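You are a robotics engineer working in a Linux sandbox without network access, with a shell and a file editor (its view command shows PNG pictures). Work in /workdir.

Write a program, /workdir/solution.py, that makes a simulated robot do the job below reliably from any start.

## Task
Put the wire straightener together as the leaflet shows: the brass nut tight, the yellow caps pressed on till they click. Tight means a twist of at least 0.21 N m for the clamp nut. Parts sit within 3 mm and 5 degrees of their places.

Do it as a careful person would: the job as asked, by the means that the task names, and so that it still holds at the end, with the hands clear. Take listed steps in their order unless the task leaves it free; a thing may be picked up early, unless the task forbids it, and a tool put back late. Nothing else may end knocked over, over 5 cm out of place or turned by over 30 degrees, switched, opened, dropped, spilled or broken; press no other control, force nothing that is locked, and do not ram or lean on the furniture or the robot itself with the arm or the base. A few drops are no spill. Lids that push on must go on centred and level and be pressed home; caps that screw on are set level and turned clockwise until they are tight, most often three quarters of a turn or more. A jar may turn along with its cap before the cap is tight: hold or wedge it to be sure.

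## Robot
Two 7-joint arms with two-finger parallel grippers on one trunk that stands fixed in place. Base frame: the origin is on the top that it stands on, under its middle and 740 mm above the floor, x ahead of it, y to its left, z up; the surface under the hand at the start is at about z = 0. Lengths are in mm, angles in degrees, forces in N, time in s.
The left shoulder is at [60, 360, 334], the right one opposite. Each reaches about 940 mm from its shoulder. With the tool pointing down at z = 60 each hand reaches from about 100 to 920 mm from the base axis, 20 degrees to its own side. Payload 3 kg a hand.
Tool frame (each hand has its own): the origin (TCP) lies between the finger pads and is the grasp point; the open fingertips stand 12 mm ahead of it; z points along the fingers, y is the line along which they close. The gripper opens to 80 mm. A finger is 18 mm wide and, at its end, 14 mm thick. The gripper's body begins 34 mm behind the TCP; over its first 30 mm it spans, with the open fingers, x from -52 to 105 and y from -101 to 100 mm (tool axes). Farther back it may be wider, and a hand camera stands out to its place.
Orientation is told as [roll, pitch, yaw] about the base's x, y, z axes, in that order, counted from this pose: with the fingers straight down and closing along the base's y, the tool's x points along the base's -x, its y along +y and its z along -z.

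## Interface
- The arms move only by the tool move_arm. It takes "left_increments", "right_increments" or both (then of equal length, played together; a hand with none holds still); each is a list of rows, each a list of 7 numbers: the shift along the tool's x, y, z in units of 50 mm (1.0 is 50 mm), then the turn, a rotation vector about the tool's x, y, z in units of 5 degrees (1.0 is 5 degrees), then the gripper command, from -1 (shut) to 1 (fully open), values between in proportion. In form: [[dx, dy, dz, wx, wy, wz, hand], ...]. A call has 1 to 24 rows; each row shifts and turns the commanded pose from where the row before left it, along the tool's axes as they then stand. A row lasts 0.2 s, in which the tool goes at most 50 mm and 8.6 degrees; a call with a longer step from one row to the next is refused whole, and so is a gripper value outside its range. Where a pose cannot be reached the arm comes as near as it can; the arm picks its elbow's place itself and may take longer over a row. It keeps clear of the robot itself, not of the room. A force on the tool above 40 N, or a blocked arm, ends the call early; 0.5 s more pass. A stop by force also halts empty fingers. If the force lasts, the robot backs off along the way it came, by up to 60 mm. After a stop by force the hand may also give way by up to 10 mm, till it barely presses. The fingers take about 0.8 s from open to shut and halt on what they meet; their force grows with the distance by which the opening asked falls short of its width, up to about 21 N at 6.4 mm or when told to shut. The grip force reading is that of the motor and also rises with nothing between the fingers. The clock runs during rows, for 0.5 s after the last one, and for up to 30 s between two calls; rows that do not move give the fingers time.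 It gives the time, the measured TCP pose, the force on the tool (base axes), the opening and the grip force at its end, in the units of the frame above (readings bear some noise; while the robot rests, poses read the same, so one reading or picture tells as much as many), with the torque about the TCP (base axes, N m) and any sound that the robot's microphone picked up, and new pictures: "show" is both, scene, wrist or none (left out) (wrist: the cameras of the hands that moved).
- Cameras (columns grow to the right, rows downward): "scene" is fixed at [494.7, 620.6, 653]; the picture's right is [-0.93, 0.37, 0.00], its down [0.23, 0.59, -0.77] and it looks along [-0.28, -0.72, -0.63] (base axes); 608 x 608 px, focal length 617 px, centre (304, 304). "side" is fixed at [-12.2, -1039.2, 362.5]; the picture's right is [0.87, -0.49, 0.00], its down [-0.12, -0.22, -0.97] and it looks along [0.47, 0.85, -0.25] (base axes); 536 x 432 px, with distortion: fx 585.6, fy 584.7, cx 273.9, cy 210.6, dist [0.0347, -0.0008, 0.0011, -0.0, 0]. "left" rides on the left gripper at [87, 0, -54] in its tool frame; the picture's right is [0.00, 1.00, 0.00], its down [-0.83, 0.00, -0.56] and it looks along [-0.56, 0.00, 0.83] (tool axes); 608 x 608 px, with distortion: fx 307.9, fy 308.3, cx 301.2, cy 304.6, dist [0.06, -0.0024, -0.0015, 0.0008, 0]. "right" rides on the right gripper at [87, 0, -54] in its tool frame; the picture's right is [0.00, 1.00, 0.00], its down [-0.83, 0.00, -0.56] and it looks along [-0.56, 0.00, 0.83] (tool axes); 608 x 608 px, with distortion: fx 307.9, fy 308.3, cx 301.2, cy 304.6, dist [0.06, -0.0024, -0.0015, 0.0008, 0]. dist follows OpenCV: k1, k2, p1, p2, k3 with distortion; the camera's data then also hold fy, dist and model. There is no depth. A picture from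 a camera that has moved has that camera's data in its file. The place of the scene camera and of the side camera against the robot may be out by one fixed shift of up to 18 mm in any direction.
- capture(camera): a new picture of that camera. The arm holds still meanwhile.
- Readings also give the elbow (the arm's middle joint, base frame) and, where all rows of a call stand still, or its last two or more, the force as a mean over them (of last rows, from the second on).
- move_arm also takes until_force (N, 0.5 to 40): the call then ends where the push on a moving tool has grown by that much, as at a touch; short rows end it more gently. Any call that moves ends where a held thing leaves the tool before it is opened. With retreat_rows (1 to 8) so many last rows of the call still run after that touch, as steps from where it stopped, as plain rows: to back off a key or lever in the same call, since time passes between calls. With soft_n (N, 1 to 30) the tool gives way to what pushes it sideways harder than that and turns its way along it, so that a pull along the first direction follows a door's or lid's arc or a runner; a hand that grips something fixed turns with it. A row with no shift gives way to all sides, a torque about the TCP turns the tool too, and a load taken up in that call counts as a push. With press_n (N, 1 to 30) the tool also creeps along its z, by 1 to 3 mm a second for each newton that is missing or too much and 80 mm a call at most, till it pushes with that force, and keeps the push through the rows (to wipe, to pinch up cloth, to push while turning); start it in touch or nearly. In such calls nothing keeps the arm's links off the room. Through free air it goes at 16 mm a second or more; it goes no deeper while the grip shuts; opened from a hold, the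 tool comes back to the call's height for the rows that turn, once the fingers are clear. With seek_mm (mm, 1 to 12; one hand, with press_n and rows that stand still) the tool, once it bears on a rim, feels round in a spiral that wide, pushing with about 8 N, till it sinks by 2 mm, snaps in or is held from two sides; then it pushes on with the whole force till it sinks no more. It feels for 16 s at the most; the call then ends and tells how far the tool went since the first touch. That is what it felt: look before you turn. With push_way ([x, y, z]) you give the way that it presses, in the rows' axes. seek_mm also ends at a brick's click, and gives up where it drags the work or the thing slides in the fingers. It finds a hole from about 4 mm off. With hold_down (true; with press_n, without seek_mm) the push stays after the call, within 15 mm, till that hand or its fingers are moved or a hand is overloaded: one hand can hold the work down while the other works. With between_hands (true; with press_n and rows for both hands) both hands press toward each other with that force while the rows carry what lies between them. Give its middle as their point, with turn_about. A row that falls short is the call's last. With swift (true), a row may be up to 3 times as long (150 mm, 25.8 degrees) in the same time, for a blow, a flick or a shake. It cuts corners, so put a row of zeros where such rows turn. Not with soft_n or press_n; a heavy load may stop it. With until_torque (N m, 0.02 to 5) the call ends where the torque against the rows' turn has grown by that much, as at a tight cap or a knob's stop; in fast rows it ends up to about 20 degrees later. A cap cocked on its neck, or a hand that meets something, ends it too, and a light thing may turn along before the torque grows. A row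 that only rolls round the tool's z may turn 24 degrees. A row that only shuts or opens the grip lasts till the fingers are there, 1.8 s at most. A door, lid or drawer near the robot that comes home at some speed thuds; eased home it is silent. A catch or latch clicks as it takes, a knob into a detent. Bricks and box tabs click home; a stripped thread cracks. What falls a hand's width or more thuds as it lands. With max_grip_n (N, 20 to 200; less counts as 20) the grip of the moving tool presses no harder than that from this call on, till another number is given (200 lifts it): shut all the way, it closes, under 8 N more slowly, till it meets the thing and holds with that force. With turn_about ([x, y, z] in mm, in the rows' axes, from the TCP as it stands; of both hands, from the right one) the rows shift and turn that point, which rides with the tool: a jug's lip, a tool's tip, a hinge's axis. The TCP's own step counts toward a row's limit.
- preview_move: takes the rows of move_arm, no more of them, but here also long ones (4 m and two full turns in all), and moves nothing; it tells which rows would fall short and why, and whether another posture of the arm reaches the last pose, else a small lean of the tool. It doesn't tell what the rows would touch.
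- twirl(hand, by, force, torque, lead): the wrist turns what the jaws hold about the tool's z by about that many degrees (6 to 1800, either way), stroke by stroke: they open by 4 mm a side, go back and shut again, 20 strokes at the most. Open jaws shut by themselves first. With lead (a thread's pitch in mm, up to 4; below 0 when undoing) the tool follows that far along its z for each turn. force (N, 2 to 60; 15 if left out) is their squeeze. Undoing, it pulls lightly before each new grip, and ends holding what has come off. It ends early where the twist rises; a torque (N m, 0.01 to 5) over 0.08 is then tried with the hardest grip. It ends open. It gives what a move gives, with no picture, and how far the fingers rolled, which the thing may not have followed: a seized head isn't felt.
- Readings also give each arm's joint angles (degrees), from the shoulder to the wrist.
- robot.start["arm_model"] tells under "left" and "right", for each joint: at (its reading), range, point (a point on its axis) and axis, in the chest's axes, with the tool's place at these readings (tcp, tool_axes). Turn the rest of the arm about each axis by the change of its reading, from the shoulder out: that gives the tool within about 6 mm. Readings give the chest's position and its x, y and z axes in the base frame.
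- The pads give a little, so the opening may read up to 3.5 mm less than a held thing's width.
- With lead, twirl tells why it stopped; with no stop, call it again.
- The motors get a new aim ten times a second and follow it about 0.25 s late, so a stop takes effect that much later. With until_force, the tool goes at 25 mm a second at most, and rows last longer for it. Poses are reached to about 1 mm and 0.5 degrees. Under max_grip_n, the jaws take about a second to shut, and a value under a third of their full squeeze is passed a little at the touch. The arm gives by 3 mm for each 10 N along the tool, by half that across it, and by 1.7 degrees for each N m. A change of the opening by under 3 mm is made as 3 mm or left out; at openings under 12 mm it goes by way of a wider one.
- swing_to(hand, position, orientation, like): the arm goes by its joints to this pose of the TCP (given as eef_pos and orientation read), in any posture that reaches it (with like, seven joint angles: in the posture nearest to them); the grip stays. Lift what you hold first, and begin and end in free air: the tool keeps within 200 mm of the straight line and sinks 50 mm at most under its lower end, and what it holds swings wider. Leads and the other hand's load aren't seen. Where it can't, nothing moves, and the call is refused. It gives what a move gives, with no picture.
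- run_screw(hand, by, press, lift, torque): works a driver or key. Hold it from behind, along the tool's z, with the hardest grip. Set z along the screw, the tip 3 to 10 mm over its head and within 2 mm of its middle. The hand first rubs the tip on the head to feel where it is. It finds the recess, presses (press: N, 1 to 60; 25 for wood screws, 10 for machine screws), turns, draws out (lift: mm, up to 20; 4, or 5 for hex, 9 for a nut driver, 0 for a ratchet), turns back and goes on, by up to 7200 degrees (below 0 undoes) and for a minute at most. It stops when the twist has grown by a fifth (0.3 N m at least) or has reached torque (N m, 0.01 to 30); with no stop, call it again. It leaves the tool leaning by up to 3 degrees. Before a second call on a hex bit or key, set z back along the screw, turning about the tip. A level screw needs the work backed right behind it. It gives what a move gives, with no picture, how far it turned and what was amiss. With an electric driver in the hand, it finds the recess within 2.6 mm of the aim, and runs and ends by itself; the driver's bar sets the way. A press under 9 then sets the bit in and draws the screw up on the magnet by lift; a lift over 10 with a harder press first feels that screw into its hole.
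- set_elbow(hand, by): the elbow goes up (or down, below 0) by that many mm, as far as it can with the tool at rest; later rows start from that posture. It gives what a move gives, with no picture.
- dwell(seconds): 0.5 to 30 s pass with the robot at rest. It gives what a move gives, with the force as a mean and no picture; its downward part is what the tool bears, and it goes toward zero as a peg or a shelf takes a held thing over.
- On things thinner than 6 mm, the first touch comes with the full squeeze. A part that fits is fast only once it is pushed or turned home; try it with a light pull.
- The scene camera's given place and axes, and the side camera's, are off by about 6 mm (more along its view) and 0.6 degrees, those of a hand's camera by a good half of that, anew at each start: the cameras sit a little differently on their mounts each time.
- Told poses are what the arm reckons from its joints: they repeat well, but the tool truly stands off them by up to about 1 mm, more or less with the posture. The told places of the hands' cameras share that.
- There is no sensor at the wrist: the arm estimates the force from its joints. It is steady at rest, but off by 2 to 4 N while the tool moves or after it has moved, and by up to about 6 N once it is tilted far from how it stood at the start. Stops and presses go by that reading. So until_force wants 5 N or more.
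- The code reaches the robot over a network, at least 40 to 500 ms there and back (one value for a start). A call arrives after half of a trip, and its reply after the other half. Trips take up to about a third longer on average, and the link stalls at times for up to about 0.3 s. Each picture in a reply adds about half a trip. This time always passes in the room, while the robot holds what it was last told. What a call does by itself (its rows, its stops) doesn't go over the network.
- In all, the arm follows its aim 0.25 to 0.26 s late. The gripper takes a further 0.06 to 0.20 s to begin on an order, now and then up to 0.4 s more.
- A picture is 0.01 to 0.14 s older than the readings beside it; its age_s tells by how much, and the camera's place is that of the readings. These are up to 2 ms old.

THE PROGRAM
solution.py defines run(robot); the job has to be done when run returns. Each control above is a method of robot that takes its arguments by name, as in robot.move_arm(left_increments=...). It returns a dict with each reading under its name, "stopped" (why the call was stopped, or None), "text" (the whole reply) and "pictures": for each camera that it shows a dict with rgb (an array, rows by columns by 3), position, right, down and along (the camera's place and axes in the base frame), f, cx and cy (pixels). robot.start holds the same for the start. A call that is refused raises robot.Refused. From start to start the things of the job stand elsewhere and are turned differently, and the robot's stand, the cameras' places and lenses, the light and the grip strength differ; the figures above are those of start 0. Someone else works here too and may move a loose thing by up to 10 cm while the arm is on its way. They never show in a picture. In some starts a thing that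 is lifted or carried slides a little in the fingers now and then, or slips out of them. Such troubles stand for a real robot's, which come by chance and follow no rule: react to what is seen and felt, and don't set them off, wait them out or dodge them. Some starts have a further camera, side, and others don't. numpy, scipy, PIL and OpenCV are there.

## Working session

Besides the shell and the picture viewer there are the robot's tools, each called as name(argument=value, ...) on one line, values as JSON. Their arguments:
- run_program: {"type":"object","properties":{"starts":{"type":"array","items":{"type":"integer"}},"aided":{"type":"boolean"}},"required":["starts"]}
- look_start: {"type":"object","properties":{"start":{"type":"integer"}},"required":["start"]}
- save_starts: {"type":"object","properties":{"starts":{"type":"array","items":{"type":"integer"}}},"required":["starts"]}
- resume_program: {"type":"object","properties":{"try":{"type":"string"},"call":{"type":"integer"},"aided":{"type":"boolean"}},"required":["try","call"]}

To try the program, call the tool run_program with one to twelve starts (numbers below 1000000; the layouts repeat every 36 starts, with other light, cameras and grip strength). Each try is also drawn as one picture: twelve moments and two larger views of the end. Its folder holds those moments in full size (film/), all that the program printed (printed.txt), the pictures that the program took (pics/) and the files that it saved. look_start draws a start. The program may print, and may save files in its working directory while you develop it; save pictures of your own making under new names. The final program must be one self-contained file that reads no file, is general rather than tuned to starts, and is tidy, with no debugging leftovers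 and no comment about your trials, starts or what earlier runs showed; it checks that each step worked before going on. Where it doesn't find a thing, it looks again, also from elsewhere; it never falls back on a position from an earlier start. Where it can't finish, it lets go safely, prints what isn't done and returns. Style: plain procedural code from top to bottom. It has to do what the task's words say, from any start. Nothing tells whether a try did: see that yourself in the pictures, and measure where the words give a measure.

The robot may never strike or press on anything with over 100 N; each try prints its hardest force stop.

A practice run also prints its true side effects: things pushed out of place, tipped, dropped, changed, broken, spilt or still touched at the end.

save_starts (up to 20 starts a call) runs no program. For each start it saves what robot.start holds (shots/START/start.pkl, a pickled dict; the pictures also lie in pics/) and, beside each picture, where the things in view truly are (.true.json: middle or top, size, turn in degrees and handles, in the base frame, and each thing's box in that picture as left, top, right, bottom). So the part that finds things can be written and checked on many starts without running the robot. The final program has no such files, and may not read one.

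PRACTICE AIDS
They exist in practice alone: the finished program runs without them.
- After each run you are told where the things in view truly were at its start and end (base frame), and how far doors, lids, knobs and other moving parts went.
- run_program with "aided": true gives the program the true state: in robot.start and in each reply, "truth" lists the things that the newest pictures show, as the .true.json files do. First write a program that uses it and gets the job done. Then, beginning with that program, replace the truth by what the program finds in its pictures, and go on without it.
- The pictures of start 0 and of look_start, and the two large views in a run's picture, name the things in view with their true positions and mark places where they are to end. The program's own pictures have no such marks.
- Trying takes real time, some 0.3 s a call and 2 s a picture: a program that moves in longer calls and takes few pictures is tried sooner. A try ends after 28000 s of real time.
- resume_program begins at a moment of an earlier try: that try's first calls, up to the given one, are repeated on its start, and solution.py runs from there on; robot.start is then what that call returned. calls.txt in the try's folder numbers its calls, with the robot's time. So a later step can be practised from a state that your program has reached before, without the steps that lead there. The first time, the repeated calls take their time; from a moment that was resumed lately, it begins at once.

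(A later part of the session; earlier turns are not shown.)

run_program(starts=[80,81,82,83,84,85,86,87,88,89,90,91])

```text
start 80: the program ran to its end; ended at 835 s after 505 calls; force stops 0; side effects: none; picture: runs/056_start80/film.png
truly, at the start (base frame, mm): roller slide middle [313.0, -319.0, 19.0], turned -132.0 degrees; grooved roller middle [466.0, -72.0, 8.0], turned 64.0 degrees; grooved roller middle [266.0, 444.0, 8.0], turned 166.0 degrees; grooved roller middle [360.0, 290.0, 8.0], turned 103.0 degrees; grooved roller middle [199.0, -24.0, 8.0], turned 156.0 degrees; grooved roller middle [250.0, 144.0, 8.0], turned 4.0 degrees; wire guide middle [392.0, 172.0, 17.0], turned 54.0 degrees; wire guide middle [254.0, 212.0, 17.0], turned -15.0 degrees; clamp nut middle [435.0, -383.0, 18.0], turned 106.0 degrees; stud cap middle [122.0, -6.0, 8.0], turned -178.0 degrees; stud cap middle [493.0, -480.0, 8.0], turned -169.0 degrees; stud cap middle [337.0, -433.0, 8.0], turned -176.0 degrees; stud cap middle [407.0, -270.0, 8.0], turned 162.0 degrees; stud cap middle [233.0, -114.0, 8.0], turned -51.0 degrees; leaflet middle [644.0, -10.0, 133.0], turned -89.0 degrees
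truly, at the end (base frame, mm): roller slide middle [344.0, -50.0, 35.0], turned -90.0 degrees; grooved roller middle [291.0, -114.0, 36.0], turned -10.0 degrees; grooved roller middle [327.0, -18.0, 36.0], turned 120.0 degrees; grooved roller middle [291.0, 14.0, 36.0], turned 163.0 degrees; grooved roller middle [291.0, -50.0, 36.0], turned -173.0 degrees; grooved roller middle [327.0, -82.0, 36.0], turned -71.0 degrees; wire guide middle [309.0, -168.0, 33.0], turned 91.0 degrees; wire guide middle [309.0, 68.0, 33.0], turned -90.0 degrees; clamp nut middle [360.0, -50.0, 46.0], turned 169.0 degrees; stud cap middle [327.0, -82.0, 52.0], turned -163.0 degrees; stud cap middle [291.0, 14.0, 52.0], turned -94.0 degrees; stud cap middle [327.0, -18.0, 52.0], turned -71.0 degrees; stud cap middle [291.0, -114.0, 52.0], turned 162.0 degrees; stud cap middle [291.0, -50.0, 52.0], turned 69.0 degrees
The wire straightener is assembled.

start 81: the program ran to its end; ended at 743 s after 466 calls; force stops 0; side effects: none; picture: runs/056_start81/film.png
truly, at the start (base frame, mm): roller slide middle [292.0, -359.0, 19.0], turned -109.0 degrees; grooved roller middle [186.0, 61.0, 8.0], turned -82.0 degrees; grooved roller middle [293.0, 220.0, 8.0], turned -156.0 degrees; grooved roller middle [377.0, 373.0, 8.0], turned -174.0 degrees; grooved roller middle [210.0, 368.0, 8.0], turned -167.0 degrees; grooved roller middle [416.0, 53.0, 8.0], turned 83.0 degrees; wire guide middle [479.0, 262.0, 17.0], turned -2.0 degrees; wire guide middle [132.0, 195.0, 17.0], turned -56.0 degrees; clamp nut middle [335.0, -112.0, 18.0], turned 104.0 degrees; stud cap middle [227.0, -127.0, 8.0], turned 111.0 degrees; stud cap middle [462.0, -391.0, 8.0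], turned 54.0 degrees; stud cap middle [482.0, 84.0, 8.0], turned -21.0 degrees; stud cap middle [403.0, -64.0, 8.0], turned 142.0 degrees; stud cap middle [285.0, -178.0, 8.0], turned 149.0 degrees; leaflet middle [622.0, 104.0, 133.0], turned -87.0 degrees
truly, at the end (base frame, mm): roller slide middle [344.0, 50.0, 35.0], turned -90.0 degrees; grooved roller middle [291.0, 114.0, 36.0], turned -7.0 degrees; grooved roller middle [291.0, 50.0, 36.0], turned 130.0 degrees; grooved roller middle [327.0, 17.0, 36.0], turned -174.0 degrees; grooved roller middle [326.0, 82.0, 36.0], turned 118.0 degrees; grooved roller middle [291.0, -14.0, 36.0], turned -20.0 degrees; wire guide middle [309.0, -68.0, 33.0], turned -90.0 degrees; wire guide middle [309.0, 168.0, 33.0], turned -90.0 degrees; clamp nut middle [360.0, 50.0, 46.0], turned 106.0 degrees; stud cap middle [327.0, 82.0, 52.0], turned 158.0 degrees; stud cap middle [291.0, -14.0, 52.0], turned 113.0 degrees; stud cap middle [291.0, 50.0, 52.0], turned 23.0 degrees; stud cap middle [291.0, 114.0, 52.0], turned -158.0 degrees; stud cap middle [327.0, 18.0, 52.0], turned 120.0 degrees
The wire straightener is assembled.

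start 82: the program ran to its end; ended at 1359 s after 872 calls; force stops 0; side effects: none; picture: runs/056_start82/film.png
truly, at the start (base frame, mm): roller slide middle [606.0, -350.0, 19.0], turned 78.0 degrees; grooved roller middle [419.0, 288.0, 8.0], turned -28.0 degrees; grooved roller middle [247.0, 238.0, 8.0], turned 59.0 degrees; grooved roller middle [232.0, 307.0, 8.0], turned -87.0 degrees; grooved roller middle [200.0, -69.0, 8.0], turned -100.0 degrees; grooved roller middle [246.0, 140.0, 8.0], turned -153.0 degrees; wire guide middle [452.0, 20.0, 17.0], turned -166.0 degrees; wire guide middle [334.0, 291.0, 17.0], turned -112.0 degrees; clamp nut middle [360.0, -395.0, 18.0], turned 95.0 degrees; stud cap middle [350.0, -225.0, 8.0], turned 64.0 degrees; stud cap middle [422.0, -147.0, 8.0], turned 102.0 degrees; stud cap middle [585.0, -443.0, 8.0], turned -49.0 degrees; stud cap middle [226.0, -497.0, 8.0], turned 139.0 degrees; stud cap middle [445.0, -249.0, 8.0], turned 91.0 degrees; leaflet middle [614.0, -18.0, 133.0], turned -95.0 degrees; leaflet middle [921.0, -50.0, 133.0], turned 90.0 degrees
truly, at the end (base frame, mm): roller slide middle [344.0, -50.0, 35.0], turned -90.0 degrees; grooved roller middle [291.0, -50.0, 36.0], turned -24.0 degrees; grooved roller middle [327.0, -82.0, 36.0], turned -15.0 degrees; grooved roller middle [327.0, -19.0, 36.0], turned 137.0 degrees; grooved roller middle [291.0, -114.0, 36.0], turned -174.0 degrees; grooved roller middle [291.0, 14.0, 36.0], turned -108.0 degrees; wire guide middle [309.0, -168.0, 33.0], turned 90.0 degrees; wire guide middle [309.0, 68.0, 33.0], turned -90.0 degrees; clamp nut middle [360.0, -50.0, 46.0], turned 179.0 degrees; stud cap middle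 [291.0, -114.0, 52.0], turned 93.0 degrees; stud cap middle [291.0, -50.0, 52.0], turned 72.0 degrees; stud cap middle [327.0, -82.0, 52.0], turned 11.0 degrees; stud cap middle [327.0, -18.0, 52.0], turned -131.0 degrees; stud cap middle [291.0, 14.0, 52.0], turned 61.0 degrees
The wire straightener is assembled.

start 83: the program ran to its end; ended at 864 s after 570 calls; force stops 1, the hardest at 40 N; side effects: none; picture: runs/056_start83/film.png
truly, at the start (base frame, mm): roller slide middle [137.0, -173.0, 19.0], turned 114.0 degrees; grooved roller middle [457.0, 606.0, 8.0], turned -49.0 degrees; grooved roller middle [194.0, 143.0, 8.0], turned 83.0 degrees; grooved roller middle [256.0, 519.0, 8.0], turned -74.0 degrees; grooved roller middle [464.0, 442.0, 8.0], turned -9.0 degrees; grooved roller middle [180.0, 304.0, 8.0], turned 153.0 degrees; wire guide middle [143.0, 227.0, 17.0], turned 41.0 degrees; wire guide middle [347.0, 373.0, 17.0], turned 113.0 degrees; clamp nut middle [434.0, 193.0, 18.0], turned -158.0 degrees; stud cap middle [384.0, -170.0, 8.0], turned 93.0 degrees; stud cap middle [435.0, -218.0, 8.0], turned 55.0 degrees; stud cap middle [557.0, -159.0, 8.0], turned -26.0 degrees; stud cap middle [186.0, 86.0, 8.0], turned -14.0 degrees; stud cap middle [398.0, -27.0, 8.0], turned -56.0 degrees; leaflet middle [625.0, 92.0, 133.0], turned -92.0 degrees
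truly, at the end (base frame, mm): roller slide middle [344.0, 150.0, 35.0], turned -90.0 degrees; grooved roller middle [291.0, 150.0, 36.0], turned -94.0 degrees; grooved roller middle [291.0, 86.0, 36.0], turned 22.0 degrees; grooved roller middle [327.0, 118.0, 36.0], turned -119.0 degrees; grooved roller middle [291.0, 214.0, 36.0], turned -84.0 degrees; grooved roller middle [327.0, 182.0, 36.0], turned 153.0 degrees; wire guide middle [309.0, 268.0, 33.0], turned 90.0 degrees; wire guide middle [309.0, 32.0, 33.0], turned 90.0 degrees; clamp nut middle [360.0, 150.0, 46.0], turned -142.0 degrees; stud cap middle [291.0, 214.0, 52.0], turned 138.0 degrees; stud cap middle [291.0, 86.0, 52.0], turned 99.0 degrees; stud cap middle [327.0, 182.0, 52.0], turned -162.0 degrees; stud cap middle [327.0, 118.0, 52.0], turned -20.0 degrees; stud cap middle [291.0, 150.0, 52.0], turned -86.0 degrees
The wire straightener is assembled.

start 84: the program ran to its end; ended at 888 s after 551 calls; force stops 1, the hardest at 40 N; side effects: none; picture: runs/056_start84/film.png
truly, at the start (base frame, mm): roller slide middle [181.0, -208.0, 19.0], turned -9.0 degrees; grooved roller middle [345.0, 325.0, 8.0], turned 126.0 degrees; grooved roller middle [253.0, 299.0, 8.0], turned -96.0 degrees; grooved roller middle [82.0, 225.0, 8.0], turned 27.0 degrees; grooved roller middle [166.0, 257.0, 8.0], turned 102.0 degrees; grooved roller middle [263.0, 450.0, 8.0], turned -65.0 degrees; wire guide middle [165.0, 28.0, 17.0], turned -53.0 degrees; wire guide middle [360.0, 404.0, 17.0], turned 128.0 degrees; clamp nut middle [450.0, -108.0, 18.0], turned 118.0 degrees; stud cap middle [353.0, -62.0, 8.0], turned -27.0 degrees; stud cap middle [374.0,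 -281.0, 8.0], turned -38.0 degrees; stud cap middle [101.0, -45.0, 8.0], turned 113.0 degrees; stud cap middle [184.0, -32.0, 8.0], turned -108.0 degrees; stud cap middle [429.0, 117.0, 8.0], turned 40.0 degrees; leaflet middle [579.0, 197.0, 133.0], turned -94.0 degrees
truly, at the end (base frame, mm): roller slide middle [294.0, 100.0, 35.0], turned -90.0 degrees; grooved roller middle [241.0, 36.0, 36.0], turned 126.0 degrees; grooved roller middle [241.0, 100.0, 36.0], turned 159.0 degrees; grooved roller middle [277.0, 132.0, 36.0], turned 133.0 degrees; grooved roller middle [276.0, 68.0, 36.0], turned -152.0 degrees; grooved roller middle [241.0, 164.0, 36.0], turned 175.0 degrees; wire guide middle [259.0, -18.0, 33.0], turned 90.0 degrees; wire guide middle [259.0, 218.0, 33.0], turned 90.0 degrees; clamp nut middle [310.0, 100.0, 46.0], turned 149.0 degrees; stud cap middle [241.0, 36.0, 52.0], turned 49.0 degrees; stud cap middle [277.0, 68.0, 52.0], turned -68.0 degrees; stud cap middle [277.0, 132.0, 52.0], turned -111.0 degrees; stud cap middle [241.0, 164.0, 52.0], turned -47.0 degrees; stud cap middle [241.0, 100.0, 52.0], turned 131.0 degrees
The wire straightener is assembled.

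start 85: the program ran to its end; ended at 998 s after 540 calls; force stops 0; side effects: none; picture: runs/056_start85/film.png
truly, at the start (base frame, mm): roller slide middle [409.0, -364.0, 19.0], turned 129.0 degrees; grooved roller middle [282.0, 297.0, 8.0], turned 123.0 degrees; grooved roller middle [195.0, 377.0, 8.0], turned 62.0 degrees; grooved roller middle [125.0, 251.0, 8.0], turned -25.0 degrees; grooved roller middle [350.0, 433.0, 8.0], turned -71.0 degrees; grooved roller middle [125.0, 114.0, 8.0], turned 115.0 degrees; wire guide middle [367.0, 171.0, 17.0], turned 3.0 degrees; wire guide middle [233.0, 461.0, 17.0], turned 147.0 degrees; clamp nut middle [323.0, -107.0, 18.0], turned -177.0 degrees; stud cap middle [426.0, -27.0, 8.0], turned 111.0 degrees; stud cap middle [184.0, 71.0, 8.0], turned -174.0 degrees; stud cap middle [309.0, -252.0, 8.0], turned -53.0 degrees; stud cap middle [364.0, -5.0, 8.0], turned -94.0 degrees; stud cap middle [414.0, 85.0, 8.0], turned 16.0 degrees; leaflet middle [589.0, 182.0, 133.0], turned -91.0 degrees
truly, at the end (base frame, mm): roller slide middle [294.0, 100.0, 35.0], turned -90.0 degrees; grooved roller middle [241.0, 36.0, 36.0], turned 107.0 degrees; grooved roller middle [277.0, 68.0, 36.0], turned 47.0 degrees; grooved roller middle [277.0, 132.0, 36.0], turned 170.0 degrees; grooved roller middle [241.0, 164.0, 36.0], turned -146.0 degrees; grooved roller middle [241.0, 100.0, 36.0], turned 24.0 degrees; wire guide middle [259.0, -18.0, 33.0], turned 89.0 degrees; wire guide middle [259.0, 218.0, 33.0], turned -90.0 degrees; clamp nut middle [310.0, 100.0, 46.0], turned -158.0 degrees; stud cap middle [241.0, 36.0, 52.0], turned 126.0 degrees; stud cap middle [277.0, 68.0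, 52.0], turned 66.0 degrees; stud cap middle [277.0, 132.0, 52.0], turned 8.0 degrees; stud cap middle [241.0, 164.0, 52.0], turned -20.0 degrees; stud cap middle [241.0, 100.0, 52.0], turned 44.0 degrees
The wire straightener is assembled.

start 86: the program ran to its end; ended at 1179 s after 786 calls; force stops 0; side effects: none; picture: runs/056_start86/film.png
truly, at the start (base frame, mm): roller slide middle [399.0, -255.0, 19.0], turned -93.0 degrees; grooved roller middle [450.0, 67.0, 8.0], turned -179.0 degrees; grooved roller middle [232.0, 279.0, 8.0], turned 22.0 degrees; grooved roller middle [303.0, 404.0, 8.0], turned 96.0 degrees; grooved roller middle [439.0, 208.0, 8.0], turned -179.0 degrees; grooved roller middle [591.0, 283.0, 8.0], turned 70.0 degrees; wire guide middle [217.0, 145.0, 17.0], turned -40.0 degrees; wire guide middle [296.0, 292.0, 17.0], turned -72.0 degrees; clamp nut middle [434.0, -127.0, 18.0], turned -44.0 degrees; stud cap middle [175.0, -191.0, 8.0], turned -65.0 degrees; stud cap middle [207.0, 61.0, 8.0], turned 169.0 degrees; stud cap middle [489.0, -385.0, 8.0], turned -92.0 degrees; stud cap middle [235.0, -97.0, 8.0], turned -110.0 degrees; stud cap middle [383.0, -379.0, 8.0], turned 69.0 degrees; leaflet middle [640.0, 3.0, 133.0], turned -88.0 degrees
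truly, at the end (base frame, mm): roller slide middle [344.0, 50.0, 35.0], turned -90.0 degrees; grooved roller middle [291.0, -14.0, 36.0], turned 91.0 degrees; grooved roller middle [327.0, 18.0, 36.0], turned -129.0 degrees; grooved roller middle [327.0, 81.0, 36.0], turned 82.0 degrees; grooved roller middle [291.0, 50.0, 36.0], turned -179.0 degrees; grooved roller middle [291.0, 114.0, 36.0], turned 71.0 degrees; wire guide middle [309.0, 168.0, 33.0], turned 89.0 degrees; wire guide middle [309.0, -68.0, 33.0], turned -90.0 degrees; clamp nut middle [360.0, 50.0, 46.0], turned -83.0 degrees; stud cap middle [291.0, 114.0, 52.0], turned -15.0 degrees; stud cap middle [327.0, 81.0, 52.0], turned -107.0 degrees; stud cap middle [291.0, 50.0, 52.0], turned -32.0 degrees; stud cap middle [291.0, -14.0, 52.0], turned -170.0 degrees; stud cap middle [327.0, 17.0, 52.0], turned 129.0 degrees
The wire straightener is assembled.

start 87: the program ran to its end; ended at 939 s after 505 calls; force stops 0; side effects: none; picture: runs/056_start87/film.png
truly, at the start (base frame, mm): roller slide middle [390.0, -264.0, 19.0], turned 100.0 degrees; grooved roller middle [407.0, 47.0, 8.0], turned -153.0 degrees; grooved roller middle [183.0, 16.0, 8.0], turned -166.0 degrees; grooved roller middle [445.0, 135.0, 8.0], turned 14.0 degrees; grooved roller middle [212.0, 203.0, 8.0], turned -104.0 degrees; grooved roller middle [431.0, 356.0, 8.0], turned 35.0 degrees; wire guide middle [356.0, 244.0, 17.0], turned 158.0 degrees; wire guide middle [173.0, 271.0, 17.0], turned 6.0 degrees; clamp nut middle [116.0, -162.0, 18.0], turned 83.0 degrees; stud cap middle [113.0, 34.0, 8.0], turned 52.0 degrees; stud cap middle [425.0, -159.0, 8.0], turned -20.0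 degrees; stud cap middle [472.0, 45.0, 8.0], turned 102.0 degrees; stud cap middle [366.0, -171.0, 8.0], turned -140.0 degrees; stud cap middle [216.0, -257.0, 8.0], turned -53.0 degrees; leaflet middle [614.0, 52.0, 133.0], turned -92.0 degrees; leaflet middle [921.0, 50.0, 133.0], turned 90.0 degrees
truly, at the end (base frame, mm): roller slide middle [344.0, 50.0, 35.0], turned -90.0 degrees; grooved roller middle [291.0, 50.0, 36.0], turned -168.0 degrees; grooved roller middle [327.0, 18.0, 36.0], turned 150.0 degrees; grooved roller middle [291.0, -14.0, 36.0], turned -91.0 degrees; grooved roller middle [291.0, 114.0, 36.0], turned -104.0 degrees; grooved roller middle [327.0, 82.0, 36.0], turned 111.0 degrees; wire guide middle [309.0, -68.0, 33.0], turned 91.0 degrees; wire guide middle [309.0, 168.0, 33.0], turned -90.0 degrees; clamp nut middle [360.0, 50.0, 46.0], turned 88.0 degrees; stud cap middle [327.0, 82.0, 52.0], turned 22.0 degrees; stud cap middle [291.0, 50.0, 52.0], turned -20.0 degrees; stud cap middle [291.0, 114.0, 52.0], turned 147.0 degrees; stud cap middle [291.0, -14.0, 52.0], turned -140.0 degrees; stud cap middle [327.0, 18.0, 52.0], turned -23.0 degrees
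The wire straightener is assembled.

start 88: the program ran to its end; ended at 1086 s after 653 calls; force stops 0; side effects: none; picture: runs/056_start88/film.png
truly, at the start (base frame, mm): roller slide middle [293.0, -520.0, 19.0], turned 82.0 degrees; grooved roller middle [474.0, -29.0, 8.0], turned 10.0 degrees; grooved roller middle [212.0, 47.0, 8.0], turned 78.0 degrees; grooved roller middle [388.0, 412.0, 8.0], turned 1.0 degrees; grooved roller middle [268.0, 333.0, 8.0], turned -114.0 degrees; grooved roller middle [206.0, 129.0, 8.0], turned 166.0 degrees; wire guide middle [533.0, 324.0, 17.0], turned 50.0 degrees; wire guide middle [379.0, 109.0, 17.0], turned -93.0 degrees; clamp nut middle [469.0, -495.0, 18.0], turned -114.0 degrees; stud cap middle [448.0, 39.0, 8.0], turned 121.0 degrees; stud cap middle [216.0, -139.0, 8.0], turned 24.0 degrees; stud cap middle [425.0, -205.0, 8.0], turned 99.0 degrees; stud cap middle [417.0, -325.0, 8.0], turned 86.0 degrees; stud cap middle [196.0, -336.0, 8.0], turned -19.0 degrees; leaflet middle [618.0, -33.0, 133.0], turned -90.0 degrees
truly, at the end (base frame, mm): roller slide middle [344.0, -50.0, 35.0], turned -90.0 degrees; grooved roller middle [291.0, -114.0, 36.0], turned -93.0 degrees; grooved roller middle [291.0, 14.0, 36.0], turned -176.0 degrees; grooved roller middle [327.0, -82.0, 36.0], turned 34.0 degrees; grooved roller middle [327.0, -18.0, 36.0], turned -158.0 degrees; grooved roller middle [291.0, -50.0, 36.0], turned 107.0 degrees; wire guide middle [309.0, -168.0, 33.0], turned -90.0 degrees; wire guide middle [309.0, 68.0, 33.0], turned -90.0 degrees; clamp nut middle [360.0, -50.0, 46.0], turned 119.0 degrees; stud cap middle [291.0, 14.0, 52.0], turned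 76.0 degrees; stud cap middle [327.0, -82.0, 52.0], turned -51.0 degrees; stud cap middle [291.0, -50.0, 52.0], turned 99.0 degrees; stud cap middle [291.0, -114.0, 52.0], turned 87.0 degrees; stud cap middle [327.0, -18.0, 52.0], turned 71.0 degrees
The wire straightener is assembled.

start 89: the program ran to its end; ended at 835 s after 480 calls; force stops 0; side effects: none; picture: runs/056_start89/film.png
truly, at the start (base frame, mm): roller slide middle [434.0, -66.0, 19.0], turned -83.0 degrees; grooved roller middle [190.0, 17.0, 8.0], turned 158.0 degrees; grooved roller middle [442.0, 92.0, 8.0], turned -128.0 degrees; grooved roller middle [247.0, 254.0, 8.0], turned 99.0 degrees; grooved roller middle [382.0, 258.0, 8.0], turned 82.0 degrees; grooved roller middle [526.0, 411.0, 8.0], turned -80.0 degrees; wire guide middle [381.0, 372.0, 17.0], turned -36.0 degrees; wire guide middle [469.0, 309.0, 17.0], turned -35.0 degrees; clamp nut middle [114.0, -248.0, 18.0], turned -13.0 degrees; stud cap middle [285.0, -428.0, 8.0], turned -37.0 degrees; stud cap middle [246.0, -64.0, 8.0], turned -7.0 degrees; stud cap middle [212.0, -180.0, 8.0], turned 156.0 degrees; stud cap middle [326.0, -183.0, 8.0], turned -100.0 degrees; stud cap middle [450.0, -161.0, 8.0], turned 115.0 degrees; leaflet middle [642.0, 2.0, 133.0], turned -89.0 degrees
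truly, at the end (base frame, mm): roller slide middle [344.0, 50.0, 35.0], turned -90.0 degrees; grooved roller middle [327.0, 18.0, 36.0], turned 114.0 degrees; grooved roller middle [291.0, -14.0, 36.0], turned 141.0 degrees; grooved roller middle [327.0, 82.0, 36.0], turned 9.0 degrees; grooved roller middle [291.0, 114.0, 36.0], turned 142.0 degrees; grooved roller middle [291.0, 50.0, 36.0], turned -96.0 degrees; wire guide middle [309.0, 168.0, 33.0], turned -90.0 degrees; wire guide middle [309.0, -68.0, 33.0], turned -90.0 degrees; clamp nut middle [360.0, 50.0, 46.0], turned -175.0 degrees; stud cap middle [327.0, 82.0, 52.0], turned 53.0 degrees; stud cap middle [327.0, 18.0, 52.0], turned -98.0 degrees; stud cap middle [291.0, 50.0, 52.0], turned 170.0 degrees; stud cap middle [291.0, 114.0, 52.0], turned -85.0 degrees; stud cap middle [291.0, -14.0, 52.0], turned 144.0 degrees
The wire straightener is assembled.

start 90: the program ran to its end; ended at 770 s after 474 calls; force stops 0; side effects: none; picture: runs/056_start90/film.png
truly, at the start (base frame, mm): roller slide middle [327.0, -509.0, 19.0], turned 19.0 degrees; grooved roller middle [559.0, 170.0, 8.0], turned -105.0 degrees; grooved roller middle [129.0, 216.0, 8.0], turned -177.0 degrees; grooved roller middle [192.0, 143.0, 8.0], turned -125.0 degrees; grooved roller middle [236.0, 248.0, 8.0], turned 42.0 degrees; grooved roller middle [423.0, -174.0, 8.0], turned -130.0 degrees; wire guide middle [417.0, 152.0, 17.0], turned 67.0 degrees; wire guide middle [519.0, 258.0, 17.0], turned -179.0 degrees; clamp nut middle [323.0, -292.0, 18.0], turned 40.0 degrees; stud cap middle [214.0, -266.0, 8.0], turned -50.0 degrees; stud cap middle [455.0, -14.0, 8.0], turned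 61.0 degrees; stud cap middle [235.0, -374.0, 8.0], turned -85.0 degrees; stud cap middle [450.0, -254.0, 8.0], turned 145.0 degrees; stud cap middle [242.0, -199.0, 8.0], turned 119.0 degrees; leaflet middle [617.0, -130.0, 133.0], turned -92.0 degrees; leaflet middle [921.0, -100.0, 133.0], turned 90.0 degrees
truly, at the end (base frame, mm): roller slide middle [344.0, -100.0, 35.0], turned -90.0 degrees; grooved roller middle [291.0, -164.0, 36.0], turned 165.0 degrees; grooved roller middle [327.0, -68.0, 36.0], turned 95.0 degrees; grooved roller middle [291.0, -36.0, 36.0], turned -80.0 degrees; grooved roller middle [327.0, -132.0, 36.0], turned -47.0 degrees; grooved roller middle [291.0, -100.0, 36.0], turned -130.0 degrees; wire guide middle [309.0, 18.0, 33.0], turned 89.0 degrees; wire guide middle [309.0, -218.0, 33.0], turned 90.0 degrees; clamp nut middle [360.0, -100.0, 46.0], turned 30.0 degrees; stud cap middle [327.0, -132.0, 52.0], turned -19.0 degrees; stud cap middle [291.0, -164.0, 52.0], turned 32.0 degrees; stud cap middle [327.0, -68.0, 52.0], turned 5.0 degrees; stud cap middle [291.0, -100.0, 52.0], turned 111.0 degrees; stud cap middle [291.0, -36.0, 52.0], turned 59.0 degrees
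The wire straightener is assembled.

start 91: the program ran to its end; ended at 1090 s after 582 calls; force stops 1, the hardest at 40 N; side effects: none; picture: runs/056_start91/film.png
truly, at the start (base frame, mm): roller slide middle [347.0, -139.0, 19.0], turned -1.0 degrees; grooved roller middle [332.0, 388.0, 8.0], turned 9.0 degrees; grooved roller middle [234.0, 476.0, 8.0], turned -150.0 degrees; grooved roller middle [334.0, 452.0, 8.0], turned -99.0 degrees; grooved roller middle [479.0, 18.0, 8.0], turned 132.0 degrees; grooved roller middle [231.0, 21.0, 8.0], turned 63.0 degrees; wire guide middle [116.0, 107.0, 17.0], turned 177.0 degrees; wire guide middle [400.0, 232.0, 17.0], turned -127.0 degrees; clamp nut middle [505.0, -397.0, 18.0], turned -161.0 degrees; stud cap middle [440.0, -199.0, 8.0], turned -55.0 degrees; stud cap middle [151.0, -170.0, 8.0], turned -142.0 degrees; stud cap middle [433.0, -256.0, 8.0], turned -107.0 degrees; stud cap middle [297.0, -355.0, 8.0], turned -90.0 degrees; stud cap middle [238.0, -217.0, 8.0], turned -32.0 degrees; leaflet middle [627.0, -1.0, 133.0], turned -91.0 degrees; leaflet middle [921.0, 50.0, 133.0], turned 90.0 degrees
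truly, at the end (base frame, mm): roller slide middle [344.0, 50.0, 35.0], turned -90.0 degrees; grooved roller middle [291.0, 114.0, 36.0], turned 55.0 degrees; grooved roller middle [327.0, 81.0, 36.0], turned 135.0 degrees; grooved roller middle [327.0, 18.0, 36.0], turned 141.0 degrees; grooved roller middle [291.0, -14.0, 36.0], turned 177.0 degrees; grooved roller middle [291.0, 50.0, 36.0], turned 78.0 degrees; wire guide middle [309.0, 168.0, 33.0], turned 89.0 degrees; wire guide middle [309.0, -68.0, 33.0], turned 89.0 degrees; clamp nut middle [360.0, 50.0, 46.0], turned -88.0 degrees; stud cap middle [291.0, 114.0, 52.0], turned -24.0 degrees; stud cap middle [327.0, 81.0, 52.0], turned -111.0 degrees; stud cap middle [291.0, -14.0, 52.0], turned -106.0 degrees; stud cap middle [291.0, 50.0, 52.0], turned -72.0 degrees; stud cap middle [327.0, 17.0, 52.0], turned -32.0 degrees
The wire straightener is assembled.
```

```bash
cd /workdir && cmp solution.py dev/solution_056.py && echo same && ls runs/056_start82 && head -20 runs/056_start82/calls.txt && for s in 80 81 82 83 84 85 86 87 88 89 90 91; do echo "== $s"; cat runs/056_start$s/printed.txt; grep -v "^[0-9 ]*.*\(capture\|swing_to\)" runs/056_start$s/calls.txt | grep -i "stop\|thud\|heard\|left the\|refus\|slip" | sed 's/^[ 0-9.]*//' | cut -c1-150 | sed 's/[0-9]\+\(\.[0-9]*\)\?/N/g' | sort | uniq -c | sort -rn | head -12; done
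```

```text
same
calls.txt
film
film.png
pics
printed.txt
solution.py
1 1.2 s move_arm
2 2.7 s move_arm
3 4.0 s swing_to
4 5.3 s swing_to
5 6.9 s swing_to
6 8.6 s swing_to
7 8.7 s capture
8 10.1 s swing_to
9 11.3 s swing_to
10 12.5 s swing_to
11 13.9 s swing_to
12 14.0 s capture
13 15.8 s swing_to
14 17.0 s swing_to
15 18.3 s swing_to
16 19.7 s swing_to
17 21.0 s swing_to
18 21.3 s capture
19 22.8 s swing_to
20 24.1 s swing_to
== 80
The wire straightener is assembled.
== 81
The wire straightener is assembled.
== 82
The wire straightener is assembled.
== 83
The wire straightener is assembled.
== 84
The wire straightener is assembled.
== 85
The wire straightener is assembled.
== 86
The wire straightener is assembled.
== 87
The wire straightener is assembled.
== 88
The wire straightener is assembled.
== 89
The wire straightener is assembled.
== 90
The wire straightener is assembled.
== 91
The wire straightener is assembled.
```

View /workdir/runs/056_start82/film.png

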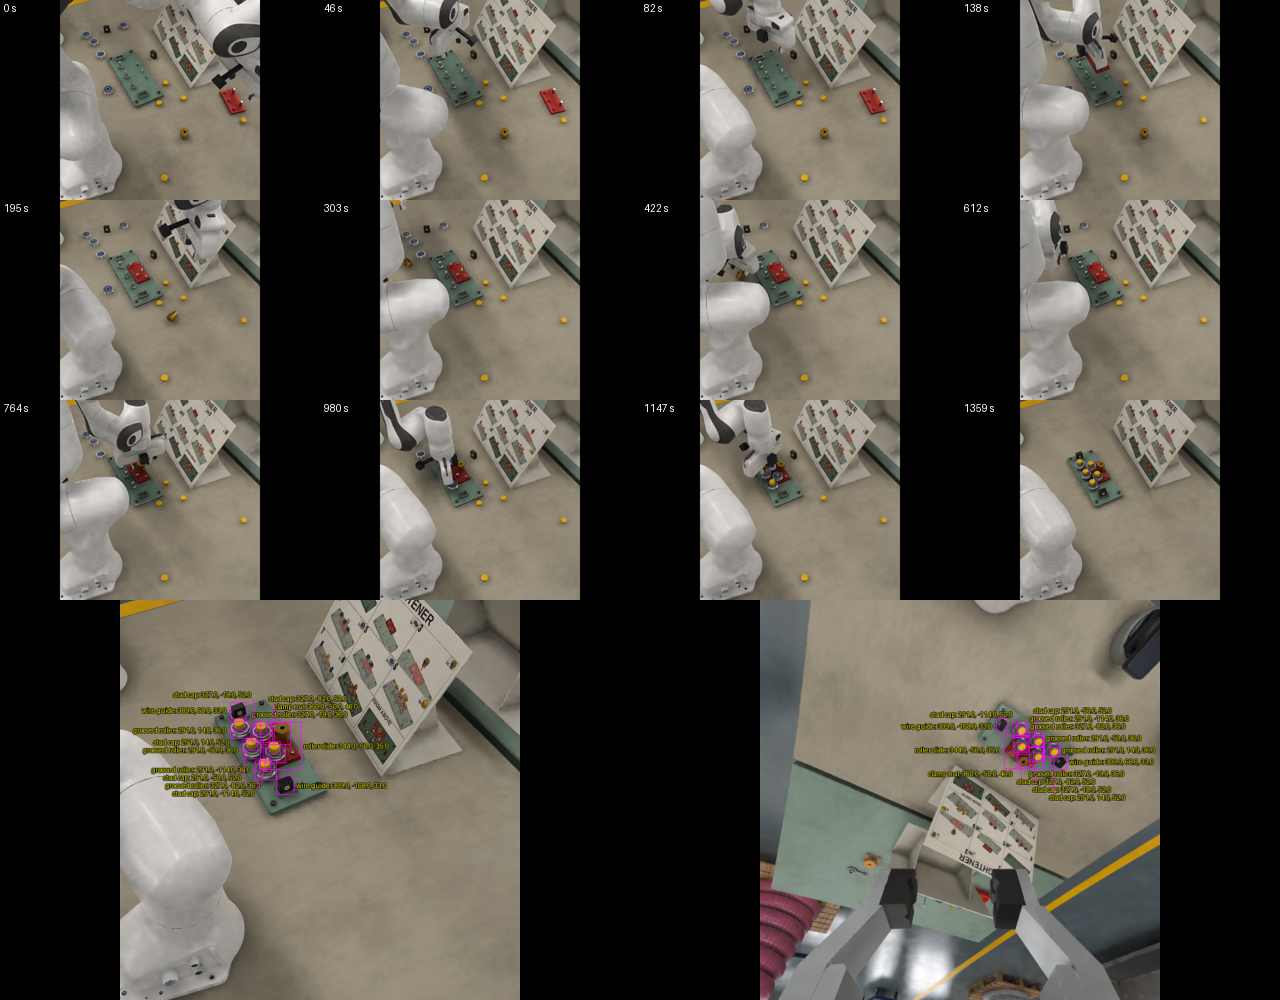

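```bash
cd /workdir && cat dev/x5.py; cat dev/build.py; cat dev/stops.py; for s in 80 81 82 83 84 85 86 87 88 89 90 91; do echo "== $s: $(grep -c capture runs/056_start$s/calls.txt) captures; twirls: $(grep twirl runs/056_start$s/calls.txt | cut -d' ' -f1 | tr '\n' ' ')"; done; ls runs/056_start82/pics | head; cat runs/056_start82/pics/$(ls runs/056_start82/pics | grep json | sed -n 10p)
```

```text
def run(robot):
    S.robot=robot; S.reading=robot.start; S.clicked=False
    if 'left_eef_pos' not in S.reading: S.reading=robot.dwell(seconds=0.5)
    hand=min(HANDS,key=lambda h:tool_pose(h)[2,3]); S.opening={h:width(h) for h in HANDS}
    def nut(key='yaw'):
        r=robot.capture(camera=hand)
        return [t[key] for t in r.get('truth',[]) if 'nut' in str(t.get('name'))]
    c=nut('centre')[0]; out=['y0',nut()]
    over=frame(c[0],c[1],59.3,yaw_of(tool_pose(hand)))@DOWN
    set_jaws(hand,40); move(hand,raised(over,22)); move(hand,over,5)
    def stroke(by,stride):
        set_jaws(hand,0); turn_wrist(hand,by,stride); g=S.reading[hand+'_grip_force']; set_jaws(hand,40)
        turn_wrist(hand,-by,12); move(hand,over,5); out.append((by,stride,nut(),g))
    stroke(60,4); stroke(60,8)
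    stroke(-40,4)
    stroke(-48,24); stroke(-48,24)
    stroke(120,4); stroke(60,4); stroke(60,8); stroke(48,24); stroke(48,24)
    print(*out)
import sys,glob,re
src=''.join(open(f).read() for f in sorted(glob.glob('src/*.py')))
clean=''.join(l for l in src.splitlines(True) if not l.rstrip().endswith('#D'))
open('dev/prog.py','w').write(src+'\ndef _note(*a): pass\ndef _mark(*a): pass\n')
if len(sys.argv)>1:
    extra=''.join(open(f).read() for f in sys.argv[2:])
    open('solution.py','w').write(src+'\n'+extra+open('dev/wrap.py').read())
else: open('solution.py','w').write(clean.rstrip()+'\n')
compile(open('solution.py').read(),'solution.py','exec')
import sys,pickle,glob
for d in sorted(glob.glob('runs/%s_start*'%sys.argv[1])):
    try: L=pickle.load(open(d+'/log.pkl','rb'))
    except Exception as e: print(d,'no log'); continue
    n=0; prev=None
    for name,kw,r in L:
        if name in('note','start') or isinstance(r,str): continue
        n+=1
        t=r.get('text','')
        if 'passed its limit' in t or 'blocked' in t or 'thud' in t or 'crack' in t:
            hand=kw.get('hand') or [k for k in kw if 'incre' in k][0].split('_')[0]
            rows=kw.get(hand+'_increments')
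            print(d[5:],n,name,{k:v for k,v in kw.items() if 'incre' not in k and k not in('like','orientation')},rows and (len(rows),[round(x,2) for x in rows[0]]),r[hand+'_eef_pos'],[l[:90] for l in t.splitlines() if 'limit' in l or 'heard' in l or 'blocked' in l])
== 80: 91 captures; twirls: 117 122 
== 81: 97 captures; twirls: 114 119 
== 82: 160 captures; twirls: 507 512 
== 83: 110 captures; twirls: 118 123 
== 84: 103 captures; twirls: 119 124 
== 85: 103 captures; twirls: 116 121 
== 86: 150 captures; twirls: 115 120 
== 87: 103 captures; twirls: 116 121 
== 88: 126 captures; twirls: 236 241 
== 89: 97 captures; twirls: 143 148 
== 90: 97 captures; twirls: 124 129 
== 91: 111 captures; twirls: 118 123 
000_left.json
000_left.png
000_right.json
000_right.png
000_scene.json
000_scene.png
000_side.json
000_side.png
008_left.json
008_left.png
{"position": [419.6, -58.8, 229.7], "right": [-0.0829, -0.9966, 0.0002], "down": [-0.824, 0.0687, 0.5623], "along": [-0.5604, 0.0465, -0.8269], "f": 307.9, "cx": 301.2, "cy": 304.6, "fy": 308.3, "dist": [0.06, -0.0024, -0.0015, 0.0008, 0], "model": "radial", "age_s": 0.034}
```

```bash
cd /workdir
python3 dev/build.py dbg && wc -l solution.py
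```

```text
1836 solution.py
```

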